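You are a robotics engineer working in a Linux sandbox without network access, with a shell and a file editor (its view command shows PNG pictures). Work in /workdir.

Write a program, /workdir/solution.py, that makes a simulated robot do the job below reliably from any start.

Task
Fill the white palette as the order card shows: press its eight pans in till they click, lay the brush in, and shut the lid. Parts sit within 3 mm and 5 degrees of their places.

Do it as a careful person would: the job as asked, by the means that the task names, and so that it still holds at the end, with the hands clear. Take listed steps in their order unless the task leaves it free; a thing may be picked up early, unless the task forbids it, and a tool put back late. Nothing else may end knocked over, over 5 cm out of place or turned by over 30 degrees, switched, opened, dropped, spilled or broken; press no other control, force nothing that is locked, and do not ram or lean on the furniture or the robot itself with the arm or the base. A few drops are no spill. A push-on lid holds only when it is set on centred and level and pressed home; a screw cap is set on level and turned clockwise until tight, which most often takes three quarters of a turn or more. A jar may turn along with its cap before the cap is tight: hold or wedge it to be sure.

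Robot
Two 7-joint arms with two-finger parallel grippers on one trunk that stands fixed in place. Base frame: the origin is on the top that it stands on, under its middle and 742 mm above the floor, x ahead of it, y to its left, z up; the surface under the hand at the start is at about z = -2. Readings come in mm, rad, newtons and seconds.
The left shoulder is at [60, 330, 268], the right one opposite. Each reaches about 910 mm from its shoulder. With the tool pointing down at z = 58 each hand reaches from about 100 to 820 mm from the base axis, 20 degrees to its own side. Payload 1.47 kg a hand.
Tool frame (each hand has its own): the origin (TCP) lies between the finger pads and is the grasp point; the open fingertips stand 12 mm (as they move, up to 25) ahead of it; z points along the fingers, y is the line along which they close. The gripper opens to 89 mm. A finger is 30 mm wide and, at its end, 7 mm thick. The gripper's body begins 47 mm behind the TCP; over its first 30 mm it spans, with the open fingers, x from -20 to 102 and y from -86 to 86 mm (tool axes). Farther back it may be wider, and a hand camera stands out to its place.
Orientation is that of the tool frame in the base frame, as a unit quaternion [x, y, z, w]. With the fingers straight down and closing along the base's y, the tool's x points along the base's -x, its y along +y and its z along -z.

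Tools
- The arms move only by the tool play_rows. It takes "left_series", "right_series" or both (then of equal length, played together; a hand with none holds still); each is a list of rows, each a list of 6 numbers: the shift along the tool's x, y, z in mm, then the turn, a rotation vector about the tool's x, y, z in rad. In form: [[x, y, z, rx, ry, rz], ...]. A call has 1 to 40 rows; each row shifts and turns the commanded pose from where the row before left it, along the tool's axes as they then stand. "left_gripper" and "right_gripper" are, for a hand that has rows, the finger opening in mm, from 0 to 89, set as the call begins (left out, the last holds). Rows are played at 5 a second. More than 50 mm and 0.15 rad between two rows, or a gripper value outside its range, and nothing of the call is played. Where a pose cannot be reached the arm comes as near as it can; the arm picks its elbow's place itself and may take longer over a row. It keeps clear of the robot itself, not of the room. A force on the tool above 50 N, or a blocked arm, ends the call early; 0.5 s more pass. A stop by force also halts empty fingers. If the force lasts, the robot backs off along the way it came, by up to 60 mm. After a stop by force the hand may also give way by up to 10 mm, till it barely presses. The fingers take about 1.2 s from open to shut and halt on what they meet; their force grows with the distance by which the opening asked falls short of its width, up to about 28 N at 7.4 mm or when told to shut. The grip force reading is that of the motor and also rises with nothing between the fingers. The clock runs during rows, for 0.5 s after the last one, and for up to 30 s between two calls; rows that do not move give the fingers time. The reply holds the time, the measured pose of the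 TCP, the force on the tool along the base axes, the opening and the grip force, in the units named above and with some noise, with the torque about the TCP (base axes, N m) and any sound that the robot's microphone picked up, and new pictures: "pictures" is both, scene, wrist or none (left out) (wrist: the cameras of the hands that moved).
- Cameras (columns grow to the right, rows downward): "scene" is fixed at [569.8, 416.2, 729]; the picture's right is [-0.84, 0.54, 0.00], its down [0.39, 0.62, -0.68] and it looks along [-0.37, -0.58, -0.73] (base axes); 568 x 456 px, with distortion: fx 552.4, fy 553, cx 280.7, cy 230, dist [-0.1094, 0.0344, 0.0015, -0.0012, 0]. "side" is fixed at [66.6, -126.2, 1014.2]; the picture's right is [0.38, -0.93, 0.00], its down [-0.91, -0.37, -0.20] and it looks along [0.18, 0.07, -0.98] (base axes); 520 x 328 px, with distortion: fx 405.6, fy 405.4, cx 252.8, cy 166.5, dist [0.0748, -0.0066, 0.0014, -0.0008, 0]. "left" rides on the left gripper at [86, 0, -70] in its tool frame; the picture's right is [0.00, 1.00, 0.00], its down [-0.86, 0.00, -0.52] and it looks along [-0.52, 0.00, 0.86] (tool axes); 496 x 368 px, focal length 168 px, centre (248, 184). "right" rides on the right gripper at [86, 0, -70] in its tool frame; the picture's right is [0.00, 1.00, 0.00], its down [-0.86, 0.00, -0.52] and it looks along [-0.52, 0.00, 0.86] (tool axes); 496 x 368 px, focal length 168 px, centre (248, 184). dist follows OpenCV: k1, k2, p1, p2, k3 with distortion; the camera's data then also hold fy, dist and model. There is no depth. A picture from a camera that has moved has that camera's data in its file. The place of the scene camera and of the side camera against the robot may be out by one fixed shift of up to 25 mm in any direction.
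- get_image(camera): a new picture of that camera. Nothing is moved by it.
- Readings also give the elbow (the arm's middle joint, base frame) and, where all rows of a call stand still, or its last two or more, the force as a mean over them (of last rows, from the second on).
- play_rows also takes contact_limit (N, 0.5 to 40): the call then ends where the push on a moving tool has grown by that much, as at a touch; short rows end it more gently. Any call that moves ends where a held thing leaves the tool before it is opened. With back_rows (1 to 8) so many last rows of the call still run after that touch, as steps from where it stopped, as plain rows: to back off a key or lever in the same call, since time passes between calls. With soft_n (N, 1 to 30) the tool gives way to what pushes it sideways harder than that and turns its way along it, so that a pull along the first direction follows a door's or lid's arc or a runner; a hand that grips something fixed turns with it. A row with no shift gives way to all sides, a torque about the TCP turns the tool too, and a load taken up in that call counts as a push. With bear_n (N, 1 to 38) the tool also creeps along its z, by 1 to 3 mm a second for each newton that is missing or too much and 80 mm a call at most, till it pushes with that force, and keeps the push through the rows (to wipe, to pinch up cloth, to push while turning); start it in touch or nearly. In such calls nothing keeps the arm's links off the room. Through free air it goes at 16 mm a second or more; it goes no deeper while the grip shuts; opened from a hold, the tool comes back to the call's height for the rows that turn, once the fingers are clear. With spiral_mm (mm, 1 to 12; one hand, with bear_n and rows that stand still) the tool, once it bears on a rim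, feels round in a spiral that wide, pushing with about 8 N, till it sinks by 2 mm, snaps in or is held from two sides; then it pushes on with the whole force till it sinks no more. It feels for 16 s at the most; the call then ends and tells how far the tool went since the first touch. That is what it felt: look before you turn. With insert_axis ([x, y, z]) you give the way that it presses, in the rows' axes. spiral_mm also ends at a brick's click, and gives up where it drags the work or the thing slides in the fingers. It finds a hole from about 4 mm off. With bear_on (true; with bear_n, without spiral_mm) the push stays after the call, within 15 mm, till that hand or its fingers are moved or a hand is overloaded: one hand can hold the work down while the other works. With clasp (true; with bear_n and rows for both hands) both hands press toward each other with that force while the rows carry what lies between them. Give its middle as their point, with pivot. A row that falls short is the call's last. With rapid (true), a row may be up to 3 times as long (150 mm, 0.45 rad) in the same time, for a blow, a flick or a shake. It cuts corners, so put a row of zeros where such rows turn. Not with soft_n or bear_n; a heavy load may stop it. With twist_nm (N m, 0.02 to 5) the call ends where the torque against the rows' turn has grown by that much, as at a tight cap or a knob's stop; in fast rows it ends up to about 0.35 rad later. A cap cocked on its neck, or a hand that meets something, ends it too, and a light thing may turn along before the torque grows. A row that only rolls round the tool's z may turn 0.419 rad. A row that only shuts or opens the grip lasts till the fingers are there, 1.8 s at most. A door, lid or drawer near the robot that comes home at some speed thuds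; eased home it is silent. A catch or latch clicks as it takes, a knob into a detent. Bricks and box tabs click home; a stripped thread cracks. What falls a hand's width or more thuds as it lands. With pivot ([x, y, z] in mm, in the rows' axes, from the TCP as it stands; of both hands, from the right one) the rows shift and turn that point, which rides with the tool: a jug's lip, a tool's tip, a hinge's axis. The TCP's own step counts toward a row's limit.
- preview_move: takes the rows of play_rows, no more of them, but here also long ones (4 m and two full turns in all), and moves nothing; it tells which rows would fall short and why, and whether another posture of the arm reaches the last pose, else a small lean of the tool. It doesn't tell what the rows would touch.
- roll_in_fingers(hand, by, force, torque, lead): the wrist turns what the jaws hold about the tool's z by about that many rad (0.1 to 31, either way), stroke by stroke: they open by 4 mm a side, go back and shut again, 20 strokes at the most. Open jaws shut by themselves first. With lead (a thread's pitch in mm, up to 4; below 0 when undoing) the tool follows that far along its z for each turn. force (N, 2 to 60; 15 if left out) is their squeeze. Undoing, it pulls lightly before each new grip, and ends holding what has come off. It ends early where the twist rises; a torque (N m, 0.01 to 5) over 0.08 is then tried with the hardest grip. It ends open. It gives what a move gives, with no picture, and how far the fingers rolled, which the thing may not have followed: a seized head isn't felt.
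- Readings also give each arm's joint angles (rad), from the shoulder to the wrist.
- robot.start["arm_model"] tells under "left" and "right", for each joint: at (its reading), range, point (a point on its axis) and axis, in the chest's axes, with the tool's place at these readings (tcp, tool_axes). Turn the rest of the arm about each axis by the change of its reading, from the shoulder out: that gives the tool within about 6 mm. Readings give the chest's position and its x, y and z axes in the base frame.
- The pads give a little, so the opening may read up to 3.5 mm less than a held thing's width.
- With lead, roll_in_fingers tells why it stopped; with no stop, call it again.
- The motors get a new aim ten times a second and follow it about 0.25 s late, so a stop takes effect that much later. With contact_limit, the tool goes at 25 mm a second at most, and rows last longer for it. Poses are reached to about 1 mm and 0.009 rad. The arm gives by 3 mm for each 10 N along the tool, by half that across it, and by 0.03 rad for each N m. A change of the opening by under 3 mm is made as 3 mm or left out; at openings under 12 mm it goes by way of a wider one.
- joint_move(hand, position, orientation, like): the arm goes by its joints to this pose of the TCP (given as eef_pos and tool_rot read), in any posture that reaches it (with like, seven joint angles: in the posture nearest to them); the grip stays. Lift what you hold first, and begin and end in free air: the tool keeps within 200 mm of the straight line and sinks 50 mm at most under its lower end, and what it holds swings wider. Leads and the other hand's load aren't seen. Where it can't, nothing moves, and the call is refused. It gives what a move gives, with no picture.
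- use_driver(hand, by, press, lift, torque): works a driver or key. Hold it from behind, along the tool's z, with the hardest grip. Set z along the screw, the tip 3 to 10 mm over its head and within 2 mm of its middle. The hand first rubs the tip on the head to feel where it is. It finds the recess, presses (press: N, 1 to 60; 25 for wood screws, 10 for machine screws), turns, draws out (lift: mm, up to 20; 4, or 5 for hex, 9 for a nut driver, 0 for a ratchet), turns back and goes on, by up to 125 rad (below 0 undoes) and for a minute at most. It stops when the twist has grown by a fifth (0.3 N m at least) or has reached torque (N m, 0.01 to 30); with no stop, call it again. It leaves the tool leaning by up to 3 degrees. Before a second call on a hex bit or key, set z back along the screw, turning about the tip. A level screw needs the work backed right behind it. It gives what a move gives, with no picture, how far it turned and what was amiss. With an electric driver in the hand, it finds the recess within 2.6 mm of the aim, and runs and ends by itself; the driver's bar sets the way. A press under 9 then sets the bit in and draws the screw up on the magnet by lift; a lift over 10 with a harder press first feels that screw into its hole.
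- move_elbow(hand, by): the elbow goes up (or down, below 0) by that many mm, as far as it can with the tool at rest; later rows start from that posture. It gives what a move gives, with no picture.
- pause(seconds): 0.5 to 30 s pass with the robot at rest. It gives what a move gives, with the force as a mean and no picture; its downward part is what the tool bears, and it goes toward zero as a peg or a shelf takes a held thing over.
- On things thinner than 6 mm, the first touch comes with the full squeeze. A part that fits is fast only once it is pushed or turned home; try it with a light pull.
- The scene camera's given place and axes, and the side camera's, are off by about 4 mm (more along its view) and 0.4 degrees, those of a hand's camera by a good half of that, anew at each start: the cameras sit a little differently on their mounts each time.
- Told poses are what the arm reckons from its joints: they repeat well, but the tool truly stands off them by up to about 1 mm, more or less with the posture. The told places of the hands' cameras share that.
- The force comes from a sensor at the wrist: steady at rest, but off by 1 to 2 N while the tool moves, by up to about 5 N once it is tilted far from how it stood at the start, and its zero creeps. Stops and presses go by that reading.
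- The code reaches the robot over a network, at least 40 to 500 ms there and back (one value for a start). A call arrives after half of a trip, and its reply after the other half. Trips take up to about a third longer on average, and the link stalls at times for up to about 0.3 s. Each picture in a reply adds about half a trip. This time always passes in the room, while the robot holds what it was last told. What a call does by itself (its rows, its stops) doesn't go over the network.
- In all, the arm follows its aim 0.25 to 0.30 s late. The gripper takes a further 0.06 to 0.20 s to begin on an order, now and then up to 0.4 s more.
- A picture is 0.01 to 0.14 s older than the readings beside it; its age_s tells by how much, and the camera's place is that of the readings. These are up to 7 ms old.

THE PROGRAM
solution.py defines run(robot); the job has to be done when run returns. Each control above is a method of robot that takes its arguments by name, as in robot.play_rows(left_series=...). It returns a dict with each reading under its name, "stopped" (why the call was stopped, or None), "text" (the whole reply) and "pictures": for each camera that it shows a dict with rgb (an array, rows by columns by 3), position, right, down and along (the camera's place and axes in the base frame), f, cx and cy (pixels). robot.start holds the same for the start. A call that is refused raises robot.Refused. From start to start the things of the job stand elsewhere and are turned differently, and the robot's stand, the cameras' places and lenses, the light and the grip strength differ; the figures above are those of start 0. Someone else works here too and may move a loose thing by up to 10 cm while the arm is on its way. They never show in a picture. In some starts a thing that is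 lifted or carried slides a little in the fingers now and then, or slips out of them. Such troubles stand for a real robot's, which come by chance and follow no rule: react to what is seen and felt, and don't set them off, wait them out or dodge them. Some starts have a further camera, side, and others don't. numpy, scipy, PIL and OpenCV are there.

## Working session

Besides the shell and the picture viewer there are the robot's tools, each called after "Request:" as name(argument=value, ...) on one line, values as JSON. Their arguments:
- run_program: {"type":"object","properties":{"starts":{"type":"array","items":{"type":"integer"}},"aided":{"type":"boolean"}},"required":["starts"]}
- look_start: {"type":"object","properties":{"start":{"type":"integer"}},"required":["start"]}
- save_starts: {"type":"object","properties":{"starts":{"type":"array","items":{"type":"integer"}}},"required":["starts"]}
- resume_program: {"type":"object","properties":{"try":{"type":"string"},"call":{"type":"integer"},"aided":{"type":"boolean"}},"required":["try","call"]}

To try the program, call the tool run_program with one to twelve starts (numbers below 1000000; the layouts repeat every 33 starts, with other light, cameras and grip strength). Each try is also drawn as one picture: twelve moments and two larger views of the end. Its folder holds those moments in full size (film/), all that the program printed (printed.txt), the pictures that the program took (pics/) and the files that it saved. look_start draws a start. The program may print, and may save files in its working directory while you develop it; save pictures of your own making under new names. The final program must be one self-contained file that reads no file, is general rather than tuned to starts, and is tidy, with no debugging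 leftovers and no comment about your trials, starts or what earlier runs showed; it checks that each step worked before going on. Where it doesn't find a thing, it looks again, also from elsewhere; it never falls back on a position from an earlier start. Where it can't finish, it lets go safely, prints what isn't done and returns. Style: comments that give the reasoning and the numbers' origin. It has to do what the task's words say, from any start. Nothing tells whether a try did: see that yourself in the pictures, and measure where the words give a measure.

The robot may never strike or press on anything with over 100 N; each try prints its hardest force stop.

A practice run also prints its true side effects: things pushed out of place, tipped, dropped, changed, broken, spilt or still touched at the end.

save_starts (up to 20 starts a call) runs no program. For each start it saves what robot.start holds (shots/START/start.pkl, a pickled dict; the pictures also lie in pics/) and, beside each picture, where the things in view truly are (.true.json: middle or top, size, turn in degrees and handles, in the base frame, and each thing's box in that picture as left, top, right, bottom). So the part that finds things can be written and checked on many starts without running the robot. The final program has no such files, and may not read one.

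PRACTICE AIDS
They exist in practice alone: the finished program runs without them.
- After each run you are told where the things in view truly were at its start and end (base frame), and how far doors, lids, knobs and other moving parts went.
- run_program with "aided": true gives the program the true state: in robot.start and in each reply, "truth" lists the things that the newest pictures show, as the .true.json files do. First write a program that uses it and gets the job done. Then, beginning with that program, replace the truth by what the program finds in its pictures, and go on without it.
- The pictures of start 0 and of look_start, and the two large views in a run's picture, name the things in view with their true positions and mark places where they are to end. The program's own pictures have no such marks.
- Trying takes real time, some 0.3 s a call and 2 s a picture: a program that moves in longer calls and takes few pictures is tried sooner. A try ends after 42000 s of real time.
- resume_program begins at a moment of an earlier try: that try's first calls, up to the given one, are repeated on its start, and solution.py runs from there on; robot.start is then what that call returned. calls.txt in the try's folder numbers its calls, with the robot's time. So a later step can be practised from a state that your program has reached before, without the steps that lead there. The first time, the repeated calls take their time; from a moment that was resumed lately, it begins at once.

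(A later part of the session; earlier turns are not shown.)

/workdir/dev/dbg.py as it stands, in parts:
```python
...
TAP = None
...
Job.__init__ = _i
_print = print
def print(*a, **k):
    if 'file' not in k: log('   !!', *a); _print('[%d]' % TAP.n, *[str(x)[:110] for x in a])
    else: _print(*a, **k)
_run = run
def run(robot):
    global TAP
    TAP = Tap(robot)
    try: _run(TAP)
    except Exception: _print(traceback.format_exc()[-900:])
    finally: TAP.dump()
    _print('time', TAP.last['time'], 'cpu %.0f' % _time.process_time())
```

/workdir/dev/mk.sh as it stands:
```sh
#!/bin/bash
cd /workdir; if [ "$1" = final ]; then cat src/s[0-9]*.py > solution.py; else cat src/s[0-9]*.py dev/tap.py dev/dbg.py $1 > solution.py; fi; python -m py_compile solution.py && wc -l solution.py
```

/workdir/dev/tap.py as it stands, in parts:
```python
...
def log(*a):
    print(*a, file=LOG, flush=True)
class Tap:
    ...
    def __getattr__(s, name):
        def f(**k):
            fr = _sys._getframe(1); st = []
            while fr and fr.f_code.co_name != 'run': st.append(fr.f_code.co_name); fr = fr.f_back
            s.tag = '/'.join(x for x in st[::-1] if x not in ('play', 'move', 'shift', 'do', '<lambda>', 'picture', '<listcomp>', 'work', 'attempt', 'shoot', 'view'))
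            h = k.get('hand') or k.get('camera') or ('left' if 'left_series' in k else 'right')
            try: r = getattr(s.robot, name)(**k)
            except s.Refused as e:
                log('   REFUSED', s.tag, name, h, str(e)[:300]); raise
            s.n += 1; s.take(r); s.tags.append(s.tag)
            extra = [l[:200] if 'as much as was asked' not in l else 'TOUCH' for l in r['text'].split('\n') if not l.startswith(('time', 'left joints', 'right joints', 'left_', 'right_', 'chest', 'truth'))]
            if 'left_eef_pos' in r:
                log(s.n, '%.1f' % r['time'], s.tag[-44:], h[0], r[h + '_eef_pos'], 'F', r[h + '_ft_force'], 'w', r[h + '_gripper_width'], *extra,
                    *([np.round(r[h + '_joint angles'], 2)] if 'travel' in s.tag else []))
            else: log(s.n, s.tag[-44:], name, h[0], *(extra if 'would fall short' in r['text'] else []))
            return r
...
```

Request:
run_program(starts=[35,38,49,53,55,61], aided=true)

```text
start 35: the program ran to its end; ended at 745 s after 437 calls; force stops 0; side effects: none; picture: runs/013_start35/film.png
truly, at the start (base frame, mm): refill palette middle [307.0, -30.0, 5.0], turned 85.0 degrees; double brush middle [117.0, -213.0, 5.0], turned -34.0 degrees; white eyeshadow pan middle [89.0, 14.0, 4.0], turned -123.0 degrees; pink eyeshadow pan middle [162.0, 57.0, 4.0], turned -22.0 degrees; gold eyeshadow pan middle [309.0, 231.0, 4.0], turned 86.0 degrees; orange eyeshadow pan middle [201.0, -316.0, 4.0], turned 35.0 degrees; teal eyeshadow pan middle [357.0, 177.0, 4.0], turned 150.0 degrees; brown eyeshadow pan middle [272.0, -224.0, 4.0], turned 61.0 degrees; purple eyeshadow pan middle [213.0, -139.0, 4.0], turned 40.0 degrees; black eyeshadow pan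 middle [182.0, -86.0, 4.0], turned 44.0 degrees; refill palette lid middle [227.0, -23.0, 41.0], turned to 125.8 degrees (shut 0.0, open 135.0); order card middle [603.0, -16.0, 131.0], turned -79.0 degrees; green eyeshadow pan middle [190.0, -197.0, 4.0], turned -84.0 degrees; blue eyeshadow pan middle [174.0, 112.0, 4.0], turned -82.0 degrees; carton of empty palettes middle [458.0, 452.0, 54.0], turned -85.0 degrees; brush stand middle [299.0, -384.0, 6.0], turned 9.0 degrees
truly, at the end (base frame, mm): refill palette middle [307.0, -27.0, 5.0], turned 86.0 degrees; double brush middle [286.0, -27.0, 8.0], turned 86.0 degrees; white eyeshadow pan middle [324.0, -112.0, 8.0], turned -94.0 degrees; pink eyeshadow pan middle [326.0, -88.0, 8.0], turned 86.0 degrees; gold eyeshadow pan middle [327.0, -65.0, 8.0], turned 86.0 degrees; orange eyeshadow pan middle [329.0, -41.0, 8.0], turned 86.0 degrees; teal eyeshadow pan middle [331.0, -17.0, 8.0], turned -94.0 degrees; brown eyeshadow pan middle [332.0, 7.0, 8.0], turned 86.0 degrees; purple eyeshadow pan middle [334.0, 31.0, 8.0], turned -94.0 degrees; black eyeshadow pan middle [336.0, 55.0, 8.0], turned -94.0 degrees; blotter cup middle [83.0, 918.0, 44.0], turned -61.0 degrees; carton of blotters middle [390.0, 805.0, 49.0], turned -90.0 degrees
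truly, parts that move: refill palette lid turns from 0 (shut) to 135 (open) degrees: 125.8 at the start, -0 to 130.8 on the way, -0 at the end
[181] Setback: the fingers missed the pink one
[236] Setback: the fingers missed the purple one
[374] Setback: the hand feels no ground
[381] Setback: the hand feels no ground
[382] Setback: the left arm refuses its way: it found no way there; nothing moved
[410] Setback: the palette isn't where it was
[424] Setback: the palette isn't in sight
[436] The palette is filled and shut.
time 744.5 cpu 44

start 38: the program ran to its end; ended at 563 s after 255 calls; force stops 1, the hardest at 61 N; side effects: pal brush on the floor; pal teal is still touched; picture: runs/013_start38/film.png
truly, at the start (base frame, mm): refill palette middle [196.0, -192.0, 3.0], turned 0.0 degrees; double brush middle [173.0, -385.0, 3.0], turned -172.0 degrees; white eyeshadow pan middle [295.0, -453.0, 2.0], turned 80.0 degrees; pink eyeshadow pan middle [228.0, 16.0, 2.0], turned 162.0 degrees; gold eyeshadow pan middle [31.0, -127.0, 2.0], turned 146.0 degrees; orange eyeshadow pan middle [133.0, -74.0, 2.0], turned -42.0 degrees; teal eyeshadow pan middle [304.0, -3.0, 2.0], turned -124.0 degrees; brown eyeshadow pan middle [361.0, -212.0, 2.0], turned 149.0 degrees; purple eyeshadow pan middle [240.0, -474.0, 2.0], turned -122.0 degrees; black eyeshadow pan middle [93.0, 22.0, 2.0], turned -114.0 degrees; order card middle [548.0, -143.0, 130.0], turned -78.0 degrees; refill palette lid middle [196.0, -111.0, 40.0], turned to 125.8 degrees (shut 0.0, open 135.0); blue eyeshadow pan middle [193.0, -40.0, 2.0], turned -79.0 degrees; carton of empty palettes middle [459.0, 314.0, 52.0], turned -82.0 degrees; brush stand middle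 [344.0, -530.0, 5.0], turned 12.0 degrees
truly, at the end (base frame, mm): refill palette middle [146.0, -398.0, 3.0], turned -126.0 degrees; double brush middle [-47.0, -641.0, -737.0], turned -27.0 degrees; white eyeshadow pan middle [295.0, -453.0, 2.0], turned 80.0 degrees; pink eyeshadow pan middle [228.0, 16.0, 2.0], turned 162.0 degrees; gold eyeshadow pan middle [31.0, -127.0, 2.0], turned 146.0 degrees; orange eyeshadow pan middle [137.0, -82.0, 2.0], turned -43.0 degrees; teal eyeshadow pan middle [209.0, -214.0, 45.0], turned -180.0 degrees; brown eyeshadow pan middle [144.0, -382.0, 10.0], turned 54.0 degrees; purple eyeshadow pan middle [93.0, -434.0, 6.0], turned -126.0 degrees; black eyeshadow pan middle [93.0, 22.0, 2.0], turned -114.0 degrees; blue eyeshadow pan middle [193.0, -40.0, 2.0], turned -79.0 degrees; refill palette lid middle [215.0, -447.0, 34.0], turned to 134.7 degrees (shut 0.0, open 135.0); green eyeshadow pan middle [346.0, -417.0, 2.0], turned -76.0 degrees; order card middle [548.0, -143.0, 130.0], turned -78.0 degrees; brush stand middle [344.0, -530.0, 5.0], turned 12.0 degrees
truly, parts that move: refill palette lid turns from 0 (shut) to 135 (open) degrees: 125.8 at the start, 118 to 135 on the way, 134.7 at the end
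othing moved
[174] Setback: the right arm refuses its way: it found no way there; nothing moved
[176] Setback: stopped (right hand): the force on the tool passed its limit at 61 N (the readings are from after the
[239] Setback: the brown one isn't to be found
[253] Setback: the place can't be reached in this grip
[253] Setback: there is no free spot on the table
[253] Setback: there is no free spot on the table
[253] Setback: there is no free spot on the table
[253] Setback: there is no free spot on the table
[253] Setback: there is no free spot on the table
[253] Setback: there is no free spot on the table
[253] Setback: there is no free spot on the table
[253] Setback: there is no free spot on the table
[253] Setback: there is no free spot on the table
[253] Setback: there is no free spot on the table
[253] Setback: there is no free spot on the table
[253] Setback: there is no free spot on the table
[253] Setback: there is no free spot on the table
[253] Setback: there is no free spot on the table
[253] Setback: there is no free spot on the table
[253] Setback: there is no free spot on the table
[253] Setback: there is no free spot on the table
[253] Setback: there is no free spot on the table
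[253] Setback: there is no free spot on the table
[253] Setback: there is no free spot on the table
[253] Setback: there is no free spot on the table
[253] Setback: there is no free spot on the table
[253] Setback: there is no free spot on the table
[253] Setback: there is no free spot on the table
[253] Setback: there is no free spot on the table
[253] Setback: there is no free spot on the table
[253] Setback: there is no free spot on the table
[253] Setback: there is no free spot on the table
[253] Setback: there is no free spot on the table
[253] Setback: there is no free spot on the table
[253] Setback: there is no free spot on the table
[253] Setback: there is no free spot on the table
[253] Setback: there is no free spot on the table
[253] Setback: there is no free spot on the table
[253] Setback: there is no free spot on the table
[253] Setback: there is no free spot on the table
[253] Setback: there is no free spot on the table
[253] Setback: there is no free spot on the table
[253] Setback: there is no free spot on the table
[253] Setback: there is no free spot on the table
[253] Setback: there is no free spot on the table
[253] Not done: the white pan, the pink pan, the gold pan, the orange pan, the teal pan, the brown pan, the black pa
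time 562.1 cpu 51

start 49: the program ran to its end; ended at 1108 s after 639 calls; force stops 0; side effects: none; picture: runs/013_start49/film.png
truly, at the start (base frame, mm): refill palette middle [425.0, -105.0, 4.0], turned -85.0 degrees; double brush middle [164.0, -215.0, 4.0], turned 167.0 degrees; white eyeshadow pan middle [101.0, 26.0, 3.0], turned -153.0 degrees; pink eyeshadow pan middle [228.0, -16.0, 3.0], turned 57.0 degrees; gold eyeshadow pan middle [201.0, 269.0, 3.0], turned 21.0 degrees; orange eyeshadow pan middle [308.0, -35.0, 3.0], turned 59.0 degrees; teal eyeshadow pan middle [107.0, 182.0, 3.0], turned -81.0 degrees; brown eyeshadow pan middle [331.0, -470.0, 3.0], turned -153.0 degrees; purple eyeshadow pan middle [205.0, -284.0, 3.0], turned 3.0 degrees; black eyeshadow pan middle [260.0, 57.0, 3.0], turned -78.0 degrees; order card middle [594.0, 28.0, 131.0], turned -74.0 degrees; refill palette lid middle [505.0, -99.0, 41.0], turned to 125.8 degrees (shut 0.0, open 135.0); green eyeshadow pan middle [329.0, -291.0, 3.0], turned -79.0 degrees; blue eyeshadow pan middle [196.0, 93.0, 3.0], turned -82.0 degrees; carton of empty palettes middle [480.0, 433.0, 53.0], turned -85.0 degrees; brush stand middle [322.0, -403.0, 5.0], turned 9.0 degrees
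truly, at the end (base frame, mm): refill palette middle [311.0, -99.0, 4.0], turned -81.0 degrees; double brush middle [164.0, -215.0, 4.0], turned 167.0 degrees; white eyeshadow pan middle [101.0, 26.0, 3.0], turned -153.0 degrees; pink eyeshadow pan middle [280.0, -43.0, 7.0], turned 99.0 degrees; gold eyeshadow pan middle [283.0, -67.0, 7.0], turned -81.0 degrees; orange eyeshadow pan middle [287.0, -90.0, 7.0], turned 99.0 degrees; teal eyeshadow pan middle [291.0, -114.0, 7.0], turned 99.0 degrees; brown eyeshadow pan middle [295.0, -138.0, 7.0], turned 99.0 degrees; purple eyeshadow pan middle [299.0, -162.0, 7.0], turned -81.0 degrees; black eyeshadow pan middle [262.0, -172.0, 3.0], turned 22.0 degrees; blotter cup middle [106.0, 899.0, 43.0], turned -61.0 degrees; carton of blotters middle [413.0, 787.0, 48.0], turned -90.0 degrees
truly, parts that move: refill palette lid turns from 0 (shut) to 135 (open) degrees: 125.8 at the start, 125.8 to 135 on the way, 135 at the end
[227] Setback: the purple pan didn't click
[252] Setback: the palette isn't where it was
[319] Setback: the palette isn't where it was
[371] Setback: the black pan doesn't go into its well
[393] Setback: the palette isn't where it was
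[452] Setback: the black pan didn't click
[510] Setback: the black pan doesn't go into its well
[532] Setback: the palette isn't where it was
[554] Setback: the palette isn't where it was
[578] Setback: the palette isn't where it was
[623] Setback: the black pan didn't click
[633] Setback: stopped (left hand): the held thing left the tool; the commanded pose is now the measured one
[635] Setback: neither hand can reach the black one
[637] Setback: neither hand can reach the black one
[639] Not done: the white pan, the black pan, the brush, the lid
time 1107.5 cpu 49

start 53: the program ran to its end; ended at 357 s after 157 calls; force stops 0; side effects: pal teal is still touched; picture: runs/013_start53/film.png
truly, at the start (base frame, mm): refill palette middle [205.0, 140.0, 5.0], turned 95.0 degrees; double brush middle [256.0, -227.0, 5.0], turned -143.0 degrees; white eyeshadow pan middle [60.0, 67.0, 4.0], turned -95.0 degrees; pink eyeshadow pan middle [177.0, 455.0, 4.0], turned 140.0 degrees; gold eyeshadow pan middle [214.0, 367.0, 4.0], turned -39.0 degrees; orange eyeshadow pan middle [387.0, 260.0, 4.0], turned 146.0 degrees; teal eyeshadow pan middle [329.0, 525.0, 4.0], turned -55.0 degrees; brown eyeshadow pan middle [346.0, 32.0, 4.0], turned 111.0 degrees; purple eyeshadow pan middle [101.0, 122.0, 4.0], turned -174.0 degrees; black eyeshadow pan middle [-21.0, 391.0, 4.0], turned -27.0 degrees; order card middle [574.0, 165.0, 132.0], turned -87.0 degrees; carton of brushes middle [548.0, -192.0, 44.0], turned -72.0 degrees; green eyeshadow pan middle [268.0, -4.0, 4.0], turned -81.0 degrees; carton of empty palettes middle [449.0, 713.0, 54.0], turned -87.0 degrees; brush stand middle [257.0, -116.0, 6.0], turned 7.0 degrees; blue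 eyeshadow pan middle [151.0, 385.0, 4.0], turned -84.0 degrees
truly, at the end (base frame, mm): refill palette middle [205.0, 140.0, 5.0], turned 95.0 degrees; double brush middle [256.0, -227.0, 5.0], turned -143.0 degrees; white eyeshadow pan middle [60.0, 67.0, 4.0], turned -95.0 degrees; pink eyeshadow pan middle [177.0, 455.0, 4.0], turned 140.0 degrees; gold eyeshadow pan middle [214.0, 367.0, 4.0], turned -39.0 degrees; orange eyeshadow pan middle [387.0, 260.0, 4.0], turned 146.0 degrees; teal eyeshadow pan middle [314.0, 514.0, 241.0], turned -53.0 degrees; brown eyeshadow pan middle [225.0, 177.0, 8.0], turned 95.0 degrees; purple eyeshadow pan middle [222.0, 201.0, 8.0], turned 95.0 degrees; black eyeshadow pan middle [-21.0, 391.0, 4.0], turned -27.0 degrees; carton of empty palettes middle [449.0, 713.0, 54.0], turned -87.0 degrees; blue eyeshadow pan middle [151.0, 385.0, 4.0], turned -84.0 degrees
truly, parts that move: refill palette lid turns from 0 (shut) to 135 (open) degrees: 125.8 at the start, 100.2 to 126.2 on the way, 100.4 at the end
 the left arm refuses its way: it found no way there; nothing moved
[115] Setback: the left arm refuses its way: it found no way there; nothing moved
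[115] Setback: the left arm refuses its way: it found no way there; nothing moved
[115] Setback: the left arm refuses its way: it found no way there; nothing moved
[115] Setback: the left arm refuses its way: it found no way there; nothing moved
[115] Setback: the left arm refuses its way: it found no way there; nothing moved
[115] Setback: the left arm refuses its way: it found no way there; nothing moved
[115] Setback: the left arm refuses its way: it found no way there; nothing moved
[115] Setback: the left arm refuses its way: it found no way there; nothing moved
[115] Setback: the left arm refuses its way: it found no way there; nothing moved
[115] Setback: the left arm refuses its way: it found no way there; nothing moved
[115] Setback: the left arm refuses its way: it found no way there; nothing moved
[115] Setback: the left arm refuses its way: it found no way there; nothing moved
[115] Setback: the left arm refuses its way: it found no way there; nothing moved
[115] Setback: the left arm refuses its way: it found no way there; nothing moved
[115] Setback: the left arm refuses its way: it found no way there; nothing moved
[115] Setback: the left arm refuses its way: it found no way there; nothing moved
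[115] Setback: the left arm refuses its way: it found no way there; nothing moved
[115] Setback: the left arm refuses its way: it found no way there; nothing moved
[115] Setback: the left arm refuses its way: it found no way there; nothing moved
[115] Setback: the left arm refuses its way: it found no way there; nothing moved
[115] Setback: the left arm refuses its way: it found no way there; nothing moved
[115] Setback: the left arm refuses its way: it found no way there; nothing moved
[115] Setback: the left arm refuses its way: it found no way there; nothing moved
[115] Setback: the left arm refuses its way: it found no way there; nothing moved
[115] Setback: the left arm refuses its way: it found no way there; nothing moved
[115] Setback: the left arm refuses its way: it found no way there; nothing moved
[115] Setback: the left arm refuses its way: it found no way there; nothing moved
[115] Setback: the left arm refuses its way: it found no way there; nothing moved
[115] Not done: the white pan, the pink pan, the gold pan, the orange pan, the teal pan, the black pan, the brush, t
time 241.9 cpu 144

start 55: the program ran to its end; ended at 516 s after 283 calls; force stops 0; side effects: pal pink is still touched; picture: runs/013_start55/film.png
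truly, at the start (base frame, mm): refill palette middle [314.0, 142.0, 4.0], turned 97.0 degrees; double brush middle [400.0, -119.0, 4.0], turned 169.0 degrees; white eyeshadow pan middle [67.0, -123.0, 3.0], turned -55.0 degrees; pink eyeshadow pan middle [169.0, 404.0, 3.0], turned 90.0 degrees; gold eyeshadow pan middle [326.0, 491.0, 3.0], turned 118.0 degrees; orange eyeshadow pan middle [192.0, 13.0, 3.0], turned -26.0 degrees; teal eyeshadow pan middle [194.0, 230.0, 3.0], turned -67.0 degrees; brown eyeshadow pan middle [148.0, 298.0, 3.0], turned 157.0 degrees; purple eyeshadow pan middle [124.0, 44.0, 3.0], turned -19.0 degrees; black eyeshadow pan middle [219.0, 174.0, 3.0], turned -146.0 degrees; order card middle [538.0, 186.0, 130.0], turned -90.0 degrees; carton of empty palettes middle [530.0, 646.0, 53.0], turned -94.0 degrees; green eyeshadow pan middle [260.0, -43.0, 3.0], turned -88.0 degrees; refill palette lid middle [234.0, 132.0, 41.0], turned to 125.8 degrees (shut 0.0, open 135.0); carton of brushes middle [514.0, -264.0, 43.0], turned -79.0 degrees; blue eyeshadow pan middle [193.0, 358.0, 3.0], turned -91.0 degrees
truly, at the end (base frame, mm): refill palette middle [314.0, 142.0, 4.0], turned 97.0 degrees; double brush middle [400.0, -119.0, 4.0], turned 169.0 degrees; white eyeshadow pan middle [67.0, -123.0, 3.0], turned -55.0 degrees; pink eyeshadow pan middle [169.0, 418.0, 150.0], turned 89.0 degrees; gold eyeshadow pan middle [341.0, 109.0, 7.0], turned 97.0 degrees; orange eyeshadow pan middle [338.0, 133.0, 7.0], turned 97.0 degrees; teal eyeshadow pan middle [335.0, 157.0, 7.0], turned -83.0 degrees; brown eyeshadow pan middle [332.0, 181.0, 7.0], turned 97.0 degrees; purple eyeshadow pan middle [329.0, 205.0, 7.0], turned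 -83.0 degrees; black eyeshadow pan middle [219.0, 174.0, 3.0], turned -146.0 degrees; blue eyeshadow pan middle [193.0, 358.0, 3.0], turned -91.0 degrees; refill palette lid middle [251.0, 135.0, 52.0], turned to 100.6 degrees (shut 0.0, open 135.0); carton of empty palettes middle [530.0, 646.0, 53.0], turned -94.0 degrees; order card middle [538.0, 186.0, 130.0], turned -90.0 degrees
truly, parts that move: refill palette lid turns from 0 (shut) to 135 (open) degrees: 125.8 at the start, 99.5 to 128.7 on the way, 100.6 at the end
] Setback: the right arm refuses its way: it found no way there; nothing moved
[23] Setback: the right arm refuses its way: it found no way there; nothing moved
[26] Setback: the right arm refuses its way: it found no way there; nothing moved
[65] Setback: the right arm refuses its way: it found no way there; nothing moved
[75] Setback: stopped (right hand): the held thing left the tool; the commanded pose is now the measured one
[243] Setback: the right arm refuses its way: it found no way there; nothing moved
[255] Setback: the left arm refuses its way: it found no way there; nothing moved
[255] Setback: the left arm refuses its way: it found no way there; nothing moved
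[255] Setback: the left arm refuses its way: it found no way there; nothing moved
[255] Setback: the left arm refuses its way: it found no way there; nothing moved
[255] Setback: the left arm refuses its way: it found no way there; nothing moved
[255] Setback: the left arm refuses its way: it found no way there; nothing moved
[255] Setback: the left arm refuses its way: it found no way there; nothing moved
[255] Setback: the left arm refuses its way: it found no way there; nothing moved
[255] Setback: the left arm refuses its way: it found no way there; nothing moved
[255] Setback: the left arm refuses its way: it found no way there; nothing moved
[255] Setback: the left arm refuses its way: it found no way there; nothing moved
[255] Setback: the left arm refuses its way: it found no way there; nothing moved
[255] Setback: the left arm refuses its way: it found no way there; nothing moved
[255] Setback: the left arm refuses its way: it found no way there; nothing moved
[255] Setback: the left arm refuses its way: it found no way there; nothing moved
[255] Setback: the left arm refuses its way: it found no way there; nothing moved
[255] Setback: the left arm refuses its way: it found no way there; nothing moved
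[255] Setback: the left arm refuses its way: it found no way there; nothing moved
[255] Setback: the left arm refuses its way: it found no way there; nothing moved
[255] Setback: the left arm refuses its way: it found no way there; nothing moved
[255] Setback: the left arm refuses its way: it found no way there; nothing moved
[255] Setback: the left arm refuses its way: it found no way there; nothing moved
[255] Setback: the left arm refuses its way: it found no way there; nothing moved
[255] Not done: the white pan, the pink pan, the black pan, the brush, the lid
time 498.1 cpu 50

start 61: the program ran to its end; ended at 1181 s after 743 calls; force stops 0; side effects: none; picture: runs/013_start61/film.png
truly, at the start (base frame, mm): refill palette middle [355.0, 116.0, -3.0], turned 177.0 degrees; double brush middle [226.0, -3.0, 0.0], turned 6.0 degrees; white eyeshadow pan middle [46.0, -171.0, -4.0], turned -116.0 degrees; pink eyeshadow pan middle [175.0, 175.0, -4.0], turned 43.0 degrees; gold eyeshadow pan middle [427.0, 227.0, -4.0], turned -22.0 degrees; orange eyeshadow pan middle [173.0, 58.0, -4.0], turned 79.0 degrees; teal eyeshadow pan middle [326.0, 258.0, -4.0], turned -32.0 degrees; brown eyeshadow pan middle [288.0, -304.0, -4.0], turned 82.0 degrees; purple eyeshadow pan middle [296.0, 6.0, -4.0], turned -146.0 degrees; black eyeshadow pan middle [188.0, 419.0, -4.0], turned -49.0 degrees; refill palette lid middle [351.0, 36.0, 34.0], turned to 125.8 degrees (shut 0.0, open 135.0); order card middle [618.0, 56.0, 124.0], turned -100.0 degrees; green eyeshadow pan middle [252.0, -181.0, -4.0], turned -97.0 degrees; blue eyeshadow pan middle [244.0, 225.0, -4.0], turned -100.0 degrees; brush stand middle [210.0, -286.0, -2.0],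 turned -9.0 degrees; carton of brushes middle [470.0, -438.0, 36.0], turned -88.0 degrees
truly, at the end (base frame, mm): refill palette middle [354.0, 119.0, -3.0], turned 178.0 degrees; double brush middle [223.0, -10.0, -3.0], turned 1.0 degrees; white eyeshadow pan middle [439.0, 139.0, 0.0], turned 178.0 degrees; pink eyeshadow pan middle [415.0, 140.0, 1.0], turned 179.0 degrees; gold eyeshadow pan middle [391.0, 141.0, 0.0], turned -2.0 degrees; orange eyeshadow pan middle [367.0, 142.0, 0.0], turned 178.0 degrees; teal eyeshadow pan middle [343.0, 142.0, 0.0], turned -2.0 degrees; brown eyeshadow pan middle [319.0, 143.0, 0.0], turned -2.0 degrees; purple eyeshadow pan middle [295.0, 144.0, 0.0], turned 178.0 degrees; black eyeshadow pan middle [271.0, 145.0, 0.0], turned 179.0 degrees
truly, parts that move: refill palette lid turns from 0 (shut) to 135 (open) degrees: 125.8 at the start, 62.5 to 135 on the way, 101.6 at the end
[96] Setback: the pink pan didn't click
[147] Setback: the pink pan didn't click
[196] Setback: the pink pan didn't click
[245] Setback: the pink pan didn't click
[294] Setback: the pink pan didn't click
[343] Setback: the pink pan didn't click
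[407] Setback: the orange pan didn't click
[497] Setback: the teal pan doesn't go into its well
[548] Setback: the teal pan didn't click
[630] Setback: the fingers are stopped on their way to the lid
[648] Setback: stopped (right hand): the held thing left the tool; the commanded pose is now the measured one
[743] Not done: the pink pan, the brush, the lid
time 1181.4 cpu 48
```

```bash
cd /workdir; python - <<'E'
p='dev/dbg.py';s=open(p).read()
s=s.replace("""    if 'file' not in k: log('   !!', *a); _print('[%d]' % TAP.n, *[str(x)[:110] for x in a])
""","""    if 'file' not in k: log('   !!', *a); _said.setdefault(str(a[0]).replace('Setback: ', '')[:80], []).append(TAP.n)
""").replace("_print = print\n","_print = print\n_said = {}\n").replace("    _print('time',","    _print(*['%s %s;' % (k, v[:4] + ['..%d' % len(v)] * (len(v) > 4)) for k, v in _said.items()])\n    _print('time',")
open(p,'w').write(s)
p='dev/tap.py';s=open(p).read()
s=s.replace("str(e)[:300]); raise","str(e)[:300], np.round(k.get('position', 0)), np.round(k.get('like', 0), 2)); raise")
open(p,'w').write(s)
E
cat > dev/lg.sh <<'E'
#!/bin/bash
# lg.sh run from to
awk -v a=$2 -v b=$3 '/^[0-9]/{n=$1} n>=a&&n<=b' /workdir/runs/$1/log.txt | sed -E 's/ F \[-?[01]\.[0-9], -?[01]\.[0-9], -?[01]\.[0-9]\]//; s/[a-z_]*\/(fetch|approach)\///g; s/set_pan\///' | uniq | cut -c1-${4:-150}
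E
chmod +x dev/lg.sh; dev/lg.sh 013_start38 160 177; grep -c REFUSED runs/013_*/log.txt; dev/lg.sh 013_start53 108 115 | head -14;  dev/lg.sh 013_start55 21 27 | grep -v "# plan"
```

```text
160 347.3 etch/seek/park/travel/swing l [63.5, 820.1, 239.0] w 26.4 [-2.84  0.21  1.25  1.93  0.05  1.15 -0.04]
161 352.2 seek/travel/swing r [409.7, -347.7, 86.5] w 0.0 [ 0.61 -0.18 -0.68  2.65 -0.19  0.64 -2.84]
162 seek/look_at get_image r
   # on deck brown None
163 357.4 seek/travel/swing r [321.9, 41.6, 90.9] w 0.0 [ 1.03  0.16 -0.07  2.28  0.01  0.7   0.19]
164 seek/look_at get_image r
   # on deck brown None
165 361.9 seek/travel/swing r [-21.5, 218.7, 95.8] w 0.0 [ 1.73  0.43 -0.01  1.86  0.01  0.84  2.65]
166 seek/look_at get_image r
   # on deck brown None
167 366.7 seek/travel/swing r [75.8, 83.9, 147.1] w 0.0 [ 1.49 -0.08  0.04  2.37  0.    0.84  0.35]
168 372.0 seek/travel/swing r [-69.6, -479.1, 109.4] w 0.0 [-2.23 -0.94 -0.07  3.1  -0.07  0.98 -2.33]
169 seek/look_at get_image r
   # notice brown:1:540
170 374.6 seek/travel/swing r [-167.3, -637.3, 84.5] w 0.0 [-2.12 -0.04 -0.09  2.55 -0.01  0.63 -2.15]
171 seek/look_at get_image r
   # notice brown:0:540
   # on deck brown None
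172 382.0 seek/travel/swing r [169.6, -535.3, 91.0] w 0.0 [-1.32 -0.67  0.3   3.03  0.27  0.78  2.8 ]
173 seek/look_at get_image r
   # on deck brown None
174 387.0 seek/travel/swing r [154.4, 210.3, 88.3] w 0.0 [ 1.39  0.43  0.01  1.89 -0.01  0.82  2.8 ]
   REFUSED seek/travel/swing joint_move right it found no way there; nothing moved
   !! Setback: the right arm refuses its way: it found no way there; nothing moved
175 389.6 seek/travel/swing r [80.9, 113.0, 130.4] w 0.0 [ 1.49  0.05  0.04  2.29 -0.    0.8   1.93]
176 392.7 seek/travel/swing r [196.9, -101.2, 55.1] w 0.0 stops so far: 1, the hardest at 61 N stopped (right hand): the force on the tool passed its 
   !! Setback: stopped (right hand): the force on the tool passed its limit at 61 N (the readings are from after the stop); the commanded pose is now 
177 394.3 recover/back_off r [197.6, -100.4, 96.1] w 0.0 stops so far: 1, the hardest at 61 N
runs/013_start35/log.txt:1
runs/013_start38/log.txt:2
runs/013_start49/log.txt:0
runs/013_start53/log.txt:42
runs/013_start55/log.txt:28
runs/013_start61/log.txt:0
108 214.8 pick/descend/touch l [321.1, 520.0, 35.6] w 33.9
109 217.1 pick/descend/touch l [321.1, 520.0, 28.1] w 33.9 TOUCH
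110 218.0 pick l [320.6, 520.2, 30.5] w 33.9
111 220.2 pick/set_opening l [320.7, 520.1, 30.4] w 19.9
112 221.7 pick l [306.5, 508.6, 61.9] w 19.9
   # aside c0.09 l q1 t-0.62 s0 ASIDE open30 [348. 146.  30.] 0.3s
113 235.6 travel/swing l [306.2, 508.8, 121.7] w 19.9 [ 0.94  1.05 -2.04  3.04 -1.4  -1.13 -1.77]
114 237.0 travel/swing l [306.7, 508.6, 241.7] w 19.9 [ 0.83  1.24 -2.39  2.74 -1.83 -1.45 -1.45]
   REFUSED travel/swing joint_move left it found no way there; nothing moved
   !! Setback: the left arm refuses its way: it found no way there; nothing moved
   # aside c0.09 l q1 t-0.62 s0 ASIDE open30 [348. 146.  30.] 0.3s
115 241.9 recover/travel/swing l [307.3, 508.5, 267.1] w 19.9 [ 0.84  1.2  -2.44  2.66 -1.9  -1.46 -1.39]
   REFUSED recover/travel/swing joint_move left it found no way there; nothing moved
   !! Setback: the left arm refuses its way: it found no way there; nothing moved
21 survey/survey/tour get_image l
   # palette [312.1  141.48  -0.24] -263.29 moved [-0.61  1.49  4.76] err [0.2 1.6 2.3]
   # lid seen 128 125.8
   # notice brush:2:2 stand:2:3 white:2:3 pink:2:1 gold:2:3 orange:2:1 teal:2:1 brown:1:1 purple:2:1 black:2:1 blue:2:0 green:2:1
22 46.7 etch/seek/park/travel/swing l [63.3, 819.5, 238.9] w 89.0 [-2.84  0.21  1.25  1.94  0.05  1.15 -0.03]
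23 52.5 seek/travel/swing r [186.8, 64.7, 137.7] w 89.0 [ 1.09 -0.05  0.17  2.38  0.02  0.81  1.5 ]
   REFUSED seek/travel/swing joint_move right it found no way there; nothing moved
   !! Setback: the right arm refuses its way: it found no way there; nothing moved
   REFUSED seek/travel/swing joint_move right it found no way there; nothing moved
   !! Setback: the right arm refuses its way: it found no way there; nothing moved
24 57.8 seek/travel/swing r [224.7, 187.5, 132.3] w 89.0 [ 1.29  0.34 -0.03  1.88  0.01  0.92 -0.96]
25 60.7 seek/travel/swing r [219.9, 297.4, 97.7] w 89.0 [ 1.27  0.74  0.08  1.36 -0.07  1.04 -2.73]
26 seek/look_at get_image r
   REFUSED seek/travel/swing joint_move right it found no way there; nothing moved
   !! Setback: the right arm refuses its way: it found no way there; nothing moved
27 64.5 seek/travel/swing r [207.0, 192.6, 131.6] w 89.0 [ 1.26  0.35  0.04  1.88 -0.01  0.92 -1.77]
```

```bash
cd /workdir && ls . src dev runs | head -120 && wc -l src/* dev/*.py && cat src/s0_head.py src/s1_geom.py
```

```text
.:
__pycache__
dev
pics
runs
shots
solution.py
src
start0
tmp

dev:
build.py
common.py
dbg.py
feas.py
lg.sh
maps.py
mk.sh
ov.py
t_survey.py
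tap.py
troom.py
vc.py
x_survey.py
xbase.py
xkin.py

runs:
003_start0
004_start0
005_start0
006_start0
007_start0
008_start0
009_start119
009_start99
010_start101
010_start104
010_start108
010_start110
010_start115
010_start127
010_start131
010_start152
011_start0
012_start0
013_start35
013_start38
013_start49
013_start53
013_start55
013_start61

src:
s0_head.py
s1_geom.py
s2_plan.py
s3_arms.py
s4_view.py
s5_scene.py
s6_eyes.py
s7_job.py
    39 src/s0_head.py
   162 src/s1_geom.py
   428 src/s2_plan.py
   153 src/s3_arms.py
   150 src/s4_view.py
   316 src/s5_scene.py
   179 src/s6_eyes.py
   339 src/s7_job.py
     8 dev/build.py
    46 dev/common.py
    63 dev/dbg.py
    27 dev/feas.py
    28 dev/maps.py
    22 dev/ov.py
    25 dev/t_survey.py
    37 dev/tap.py
    16 dev/troom.py
    18 dev/vc.py
    20 dev/x_survey.py
    43 dev/xbase.py
    40 dev/xkin.py
  2159 total
"""Fill the eyeshadow palette as the order card shows, lay the brush in and shut the lid.

Lengths are in mm, angles in rad and forces in N. The file has four parts:
geometry of the arms, motion planning, vision, and the job itself.
"""
import collections
import copy
import itertools

import cv2
import numpy as np
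from scipy import ndimage
from scipy.optimize import least_squares, linear_sum_assignment
from scipy.sparse.csgraph import dijkstra
from scipy.spatial.transform import Rotation
from scipy.special import ndtr

# ---------------------------------------------------------------------------------------------
# Sizes of the parts, measured in close-up pictures and by touch. The palette's frame has its
# origin on the table under the middle of the deck, u along the row of wells, v toward the hinge.
# ---------------------------------------------------------------------------------------------
DECK = np.array([206., 92., 8.])
WELL = np.array([21., 35.])
WELL_U = np.arange(-84., 85., 24.)
WELL_V = -22.5
TROUGH = np.array([132.4, 40.])
TROUGH_V = 22.3
HINGE = np.array([0., 47., 9.5])
LID_LENGTH, LID_THICKNESS = 93., 9.5
LID_OPEN = np.radians(126)
PAN = np.array([20., 34., 10.])
BRUSH = np.array([128., 12., 12.])
HANDLE = np.array([70., 12.])
BRUSH_STAND = np.array([70., 36., 15.])
CARD_WIDTH, CARD_LENGTH, CARD_SLOPE = 420., 300., np.radians(62)
SWATCH = np.array([36., 64.])
SWATCH_U, SWATCH_V = 44.5 * np.arange(-3.5, 4), 132.  # on the card's face, from the middle of its foot

UP = np.array([0., 0., 1.])


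# =============================================================================================
# Geometry of the arms
# =============================================================================================
# From robot.start["arm_model"]: joints turn about z and y by turns, LINKS leads from each joint
# to the next, and the left arm is the right one's mirror image.
HANDS = ('left', 'right')
OTHER = {'left': 'right', 'right': 'left'}
SIDE = {'left': 1., 'right': -1.}
SHOULDER = {hand: np.array([60., 330. * SIDE[hand], 268.]) for hand in HANDS}
SENSE = {'left': np.array([-1., 1, -1, 1, -1, 1, -1]), 'right': np.ones(7)}
LINKS = np.array([[0, 0, 0], [0, 0, 0], [0, 0, 293], [52.5, 0, 0], [-77.5, 0, 342.5], [0, 0, 0],
                  [-76, 0, 97]])
TOOL_LENGTH = 149.8
JOINT_MIN = np.array([-3.054, -2.024, -3.054, -.052, -3.054, -1.658, -3.054])
JOINT_MAX = np.array([3.054, 2.059, 3.054, 3.159, 3.054, 3.106, 3.054])
# Rows that run the last joint into its stop make the elbow swing down, hence its wide margin.
JOINT_MARGIN = np.array([.1, .08, .1, .03, .1, .08, .22])


def turn(axis, angle):
    """Rotation matrices about coordinate axis 0, 1 or 2."""
    angle = np.asarray(angle, float)
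    R = np.zeros(angle.shape + (3, 3))
    i, j = (axis + 1) % 3, (axis + 2) % 3
    R[..., axis, axis] = 1
    R[..., i, i] = R[..., j, j] = np.cos(angle)
    R[..., j, i] = np.sin(angle)
    R[..., i, j] = -np.sin(angle)
    return R


def wrap(angle, period=2 * np.pi):
    return (angle + period / 2) % period - period / 2


def heading(vector):
    return np.arctan2(vector[1], vector[0])


def pointing_down(yaw, tilt=0.):
    """Tool axes with the camera's side toward yaw; a positive tilt leans the hand away from it."""
    return turn(2, yaw) @ np.diag([1., -1, -1]) @ turn(1, tilt)


def finger_reach(opening):
    """How far the fingertips stand ahead of the TCP: they swing on links 55 mm long."""
    return np.sqrt(55 ** 2 - (opening / 2 - 9) ** 2) - 29.7


def low_corner(R, opening):
    """From the TCP to the fingertips' lowest point, or to their middle if they are level."""
    return R @ [-15 * np.sign(R[2, 0].round(1)), 0, finger_reach(opening)]


def link_frames(hand, q):
    """Origins and axes of the seven links and, last, of the tool, for one posture or many."""
    q = np.asarray(q) * SENSE[hand]
    p, R, frames = SHOULDER[hand], np.broadcast_to(np.eye(3), q.shape[:-1] + (3, 3)), []
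    for i in range(7):
        p = p + R @ LINKS[i]
        R = R @ turn(1 if i % 2 else 2, q[..., i])
        frames.append((p, R))
    return frames + [(p + R[..., 2] * TOOL_LENGTH, R * [-1, -1, 1])]


def postures(hand, p, R, step=.03):
    """All postures that reach a pose, in closed form for each sampled angle of the last joint."""
    upright = wrap(heading(p - SHOULDER[hand]) - heading(R[:, 1]) - np.pi / 2)
    q7 = np.arange(-3., 3., step) + (upright + 3) % step
    R6 = (R * [-1, -1, 1]) @ turn(2, -q7)
    wrist = p - R[:, 2] * TOOL_LENGTH - R6 @ LINKS[6] - SHOULDER[hand]
    span = np.linalg.norm(wrist, axis=1, keepdims=True)
    # The distance from shoulder to wrist fixes the elbow's angle.
    upper, fore = LINKS[2] + LINKS[3], LINKS[4]
    bend = (span[:, 0] ** 2 - upper @ upper - fore @ fore) / (2 * np.sqrt(upper @ upper * fore @ fore))
    q4 = np.arccos(np.clip(bend, -1, 1)) + np.arctan2(upper[0], upper[2]) - np.arctan2(fore[0], fore[2])
    R4 = turn(1, q4)
    line = (upper + R4 @ fore) / span
    across = np.broadcast_to([0., 1, 0], line.shape)
    plane = np.stack([line, across, np.cross(line, across)], -1)
    # The arm's plane swivels about that line until the forearm is square to the sixth axis.
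    forearm = np.einsum('nji,nj->ni', plane, R4[..., 2])
    e1 = wrist / span
    along = (R6[..., 1] * e1).sum(1, keepdims=True)
    square = R6[..., 1] - along * e1
    size = np.linalg.norm(square, axis=1, keepdims=True) + 1e-9
    square /= size
    cosine = -forearm[:, :1] * along / (forearm[:, 2:] * size + 1e-12)
    valid = (abs(bend) < .99) & (abs(cosine[:, 0]) < 1)
    found = []
    for swivel in (1, -1):
        e3 = cosine * square + swivel * np.sqrt(np.clip(1 - cosine ** 2, 0, 1)) * np.cross(e1, square)
        R3 = np.stack([e1, np.cross(e3, e1), e3], -1) @ plane.transpose(0, 2, 1)
        W = (R3 @ R4).transpose(0, 2, 1) @ R6
        q5, q6 = np.arctan2(-W[:, 0, 1], W[:, 1, 1]), np.arctan2(-W[:, 2, 0], W[:, 2, 2])
        for s in (1, -1):
            q1, q3 = np.arctan2(s * R3[:, 1, 2], s * R3[:, 0, 2]), np.arctan2(s * R3[:, 2, 1], -s * R3[:, 2, 0])
            q2 = s * np.arccos(np.clip(R3[:, 2, 2], -1, 1))
            found.append(np.stack([q1, q2, q3, q4, q5, q6, q7], 1)[valid] * SENSE[hand])
    q = np.concatenate(found)
    return q[((q > JOINT_MIN + JOINT_MARGIN) & (q < JOINT_MAX - JOINT_MARGIN)).all(1)]


def strain(q):
    """How far a posture is from the plain one: elbow up and the whole arm in one upright plane."""
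    return q[..., 2] ** 2 + .3 * q[..., 4] ** 2


def plain_posture(hand, p, R):
    q = postures(hand, p, R)
    return q[np.argmin(strain(q))] if len(q) else None


def nearest_posture(hand, p, R, like):
    q = postures(hand, p, R, .015)
    return q[np.argmin(((q - like) ** 2).sum(1))] if len(q) else None


def capsule(a, b, radius):
    """Spheres (x, y, z, radius) along a line, close enough together to pass for a rod."""
    count = int(np.linalg.norm(np.subtract(b, a)) / (.8 * radius)) + 2
    return np.linspace([*a, radius], [*b, radius], count)


# The right arm's outline as (link, end, end, radius), fitted to pictures of the robot.
ARM_SHAPE = [(0, (0, 0, -225), (0, 0, 0), 49), (1, (0, 0, 0), (0, 76, 0), 48),
             (1, (0, 82, 0), (0, 72, 105), 40), (1, (0, 55, 110), (0, 0, 110), 45),
             (1, (0, 0, 140), (0, 0, 175), 45), (2, (0, 0, -88), (52.5, 0, 0), 45),
             (3, (0, -36, 0), (0, -70, 0), 44), (3, (0, -85, 0), (-77.5, -80, 100), 34),
             (3, (-77.5, -65, 100), (-77.5, 0, 100), 42), (4, (0, 0, -210), (0, 0, -150), 40),
             (4, (0, -15, -130), (0, -62, -70), 30), (4, (0, -62, -46), (0, -62, 0), 30),
             (4, (0, -52, 0), (0, -26, 0), 39), (5, (0, 0, 0), (-76, 0, -5), 40),
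             (5, (-76, 0, 25), (-76, 0, 85), 40)]
ARM_SPHERES = [np.concatenate([capsule(*rod) for k, *rod in ARM_SHAPE if k == link]) for link in range(6)]
ARM_ROOM = 7.  # kept round the links; the arm's own guard acts at about 5 mm


def hand_spheres(opening):
    """The gripper with its camera, in the tool frame. All but the fingers have 3 mm to spare."""
    y, z = opening / 2, finger_reach(opening)
    finger = [(x, y + 3.5, z - 3.5, 3.7) for x in (-12, -4, 4, 12)]
    finger += [(x, y + 6.5, z - back, 7.5) for x in (-8, 8) for back in (15, 27, 39)]
    finger += [(0, y + 13, z - 51, 17), (0, y + 27, z - 69, 20), (0, 40 + y / 2, -68, 20),
               (0, 28, -69, 25), (0, 14, -100, 40), (0, 42, -135, 16)]
    body = [(0, 0, -69, 25), (0, 0, -135, 42), (-42, 0, -95, 26), (-42, 0, -122, 26),
            (92, 0, -82, 29), (62, 0, -104, 18)]
    return np.concatenate([finger, np.multiply(finger, [1, -1, 1, 1]), body])


def placed(spheres, p, R):
    return p[..., None, :] + spheres[:, :3] @ np.swapaxes(R, -1, -2)


def arm_spheres(hand, q, tool):
    """Centres (posture, sphere, xyz) and radii of an arm and of the spheres on its tool."""
    frames = link_frames(hand, np.atleast_2d(q))
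    mirror = [1, -SIDE[hand], 1, 1]
    centres = [placed(spheres * mirror, *frame) for spheres, frame in zip(ARM_SPHERES, frames)]
    radii = [spheres[:, 3] for spheres in ARM_SPHERES]
    return np.concatenate(centres + [placed(tool, *frames[-1])], 1), np.concatenate(radii + [tool[:, 3]])
```

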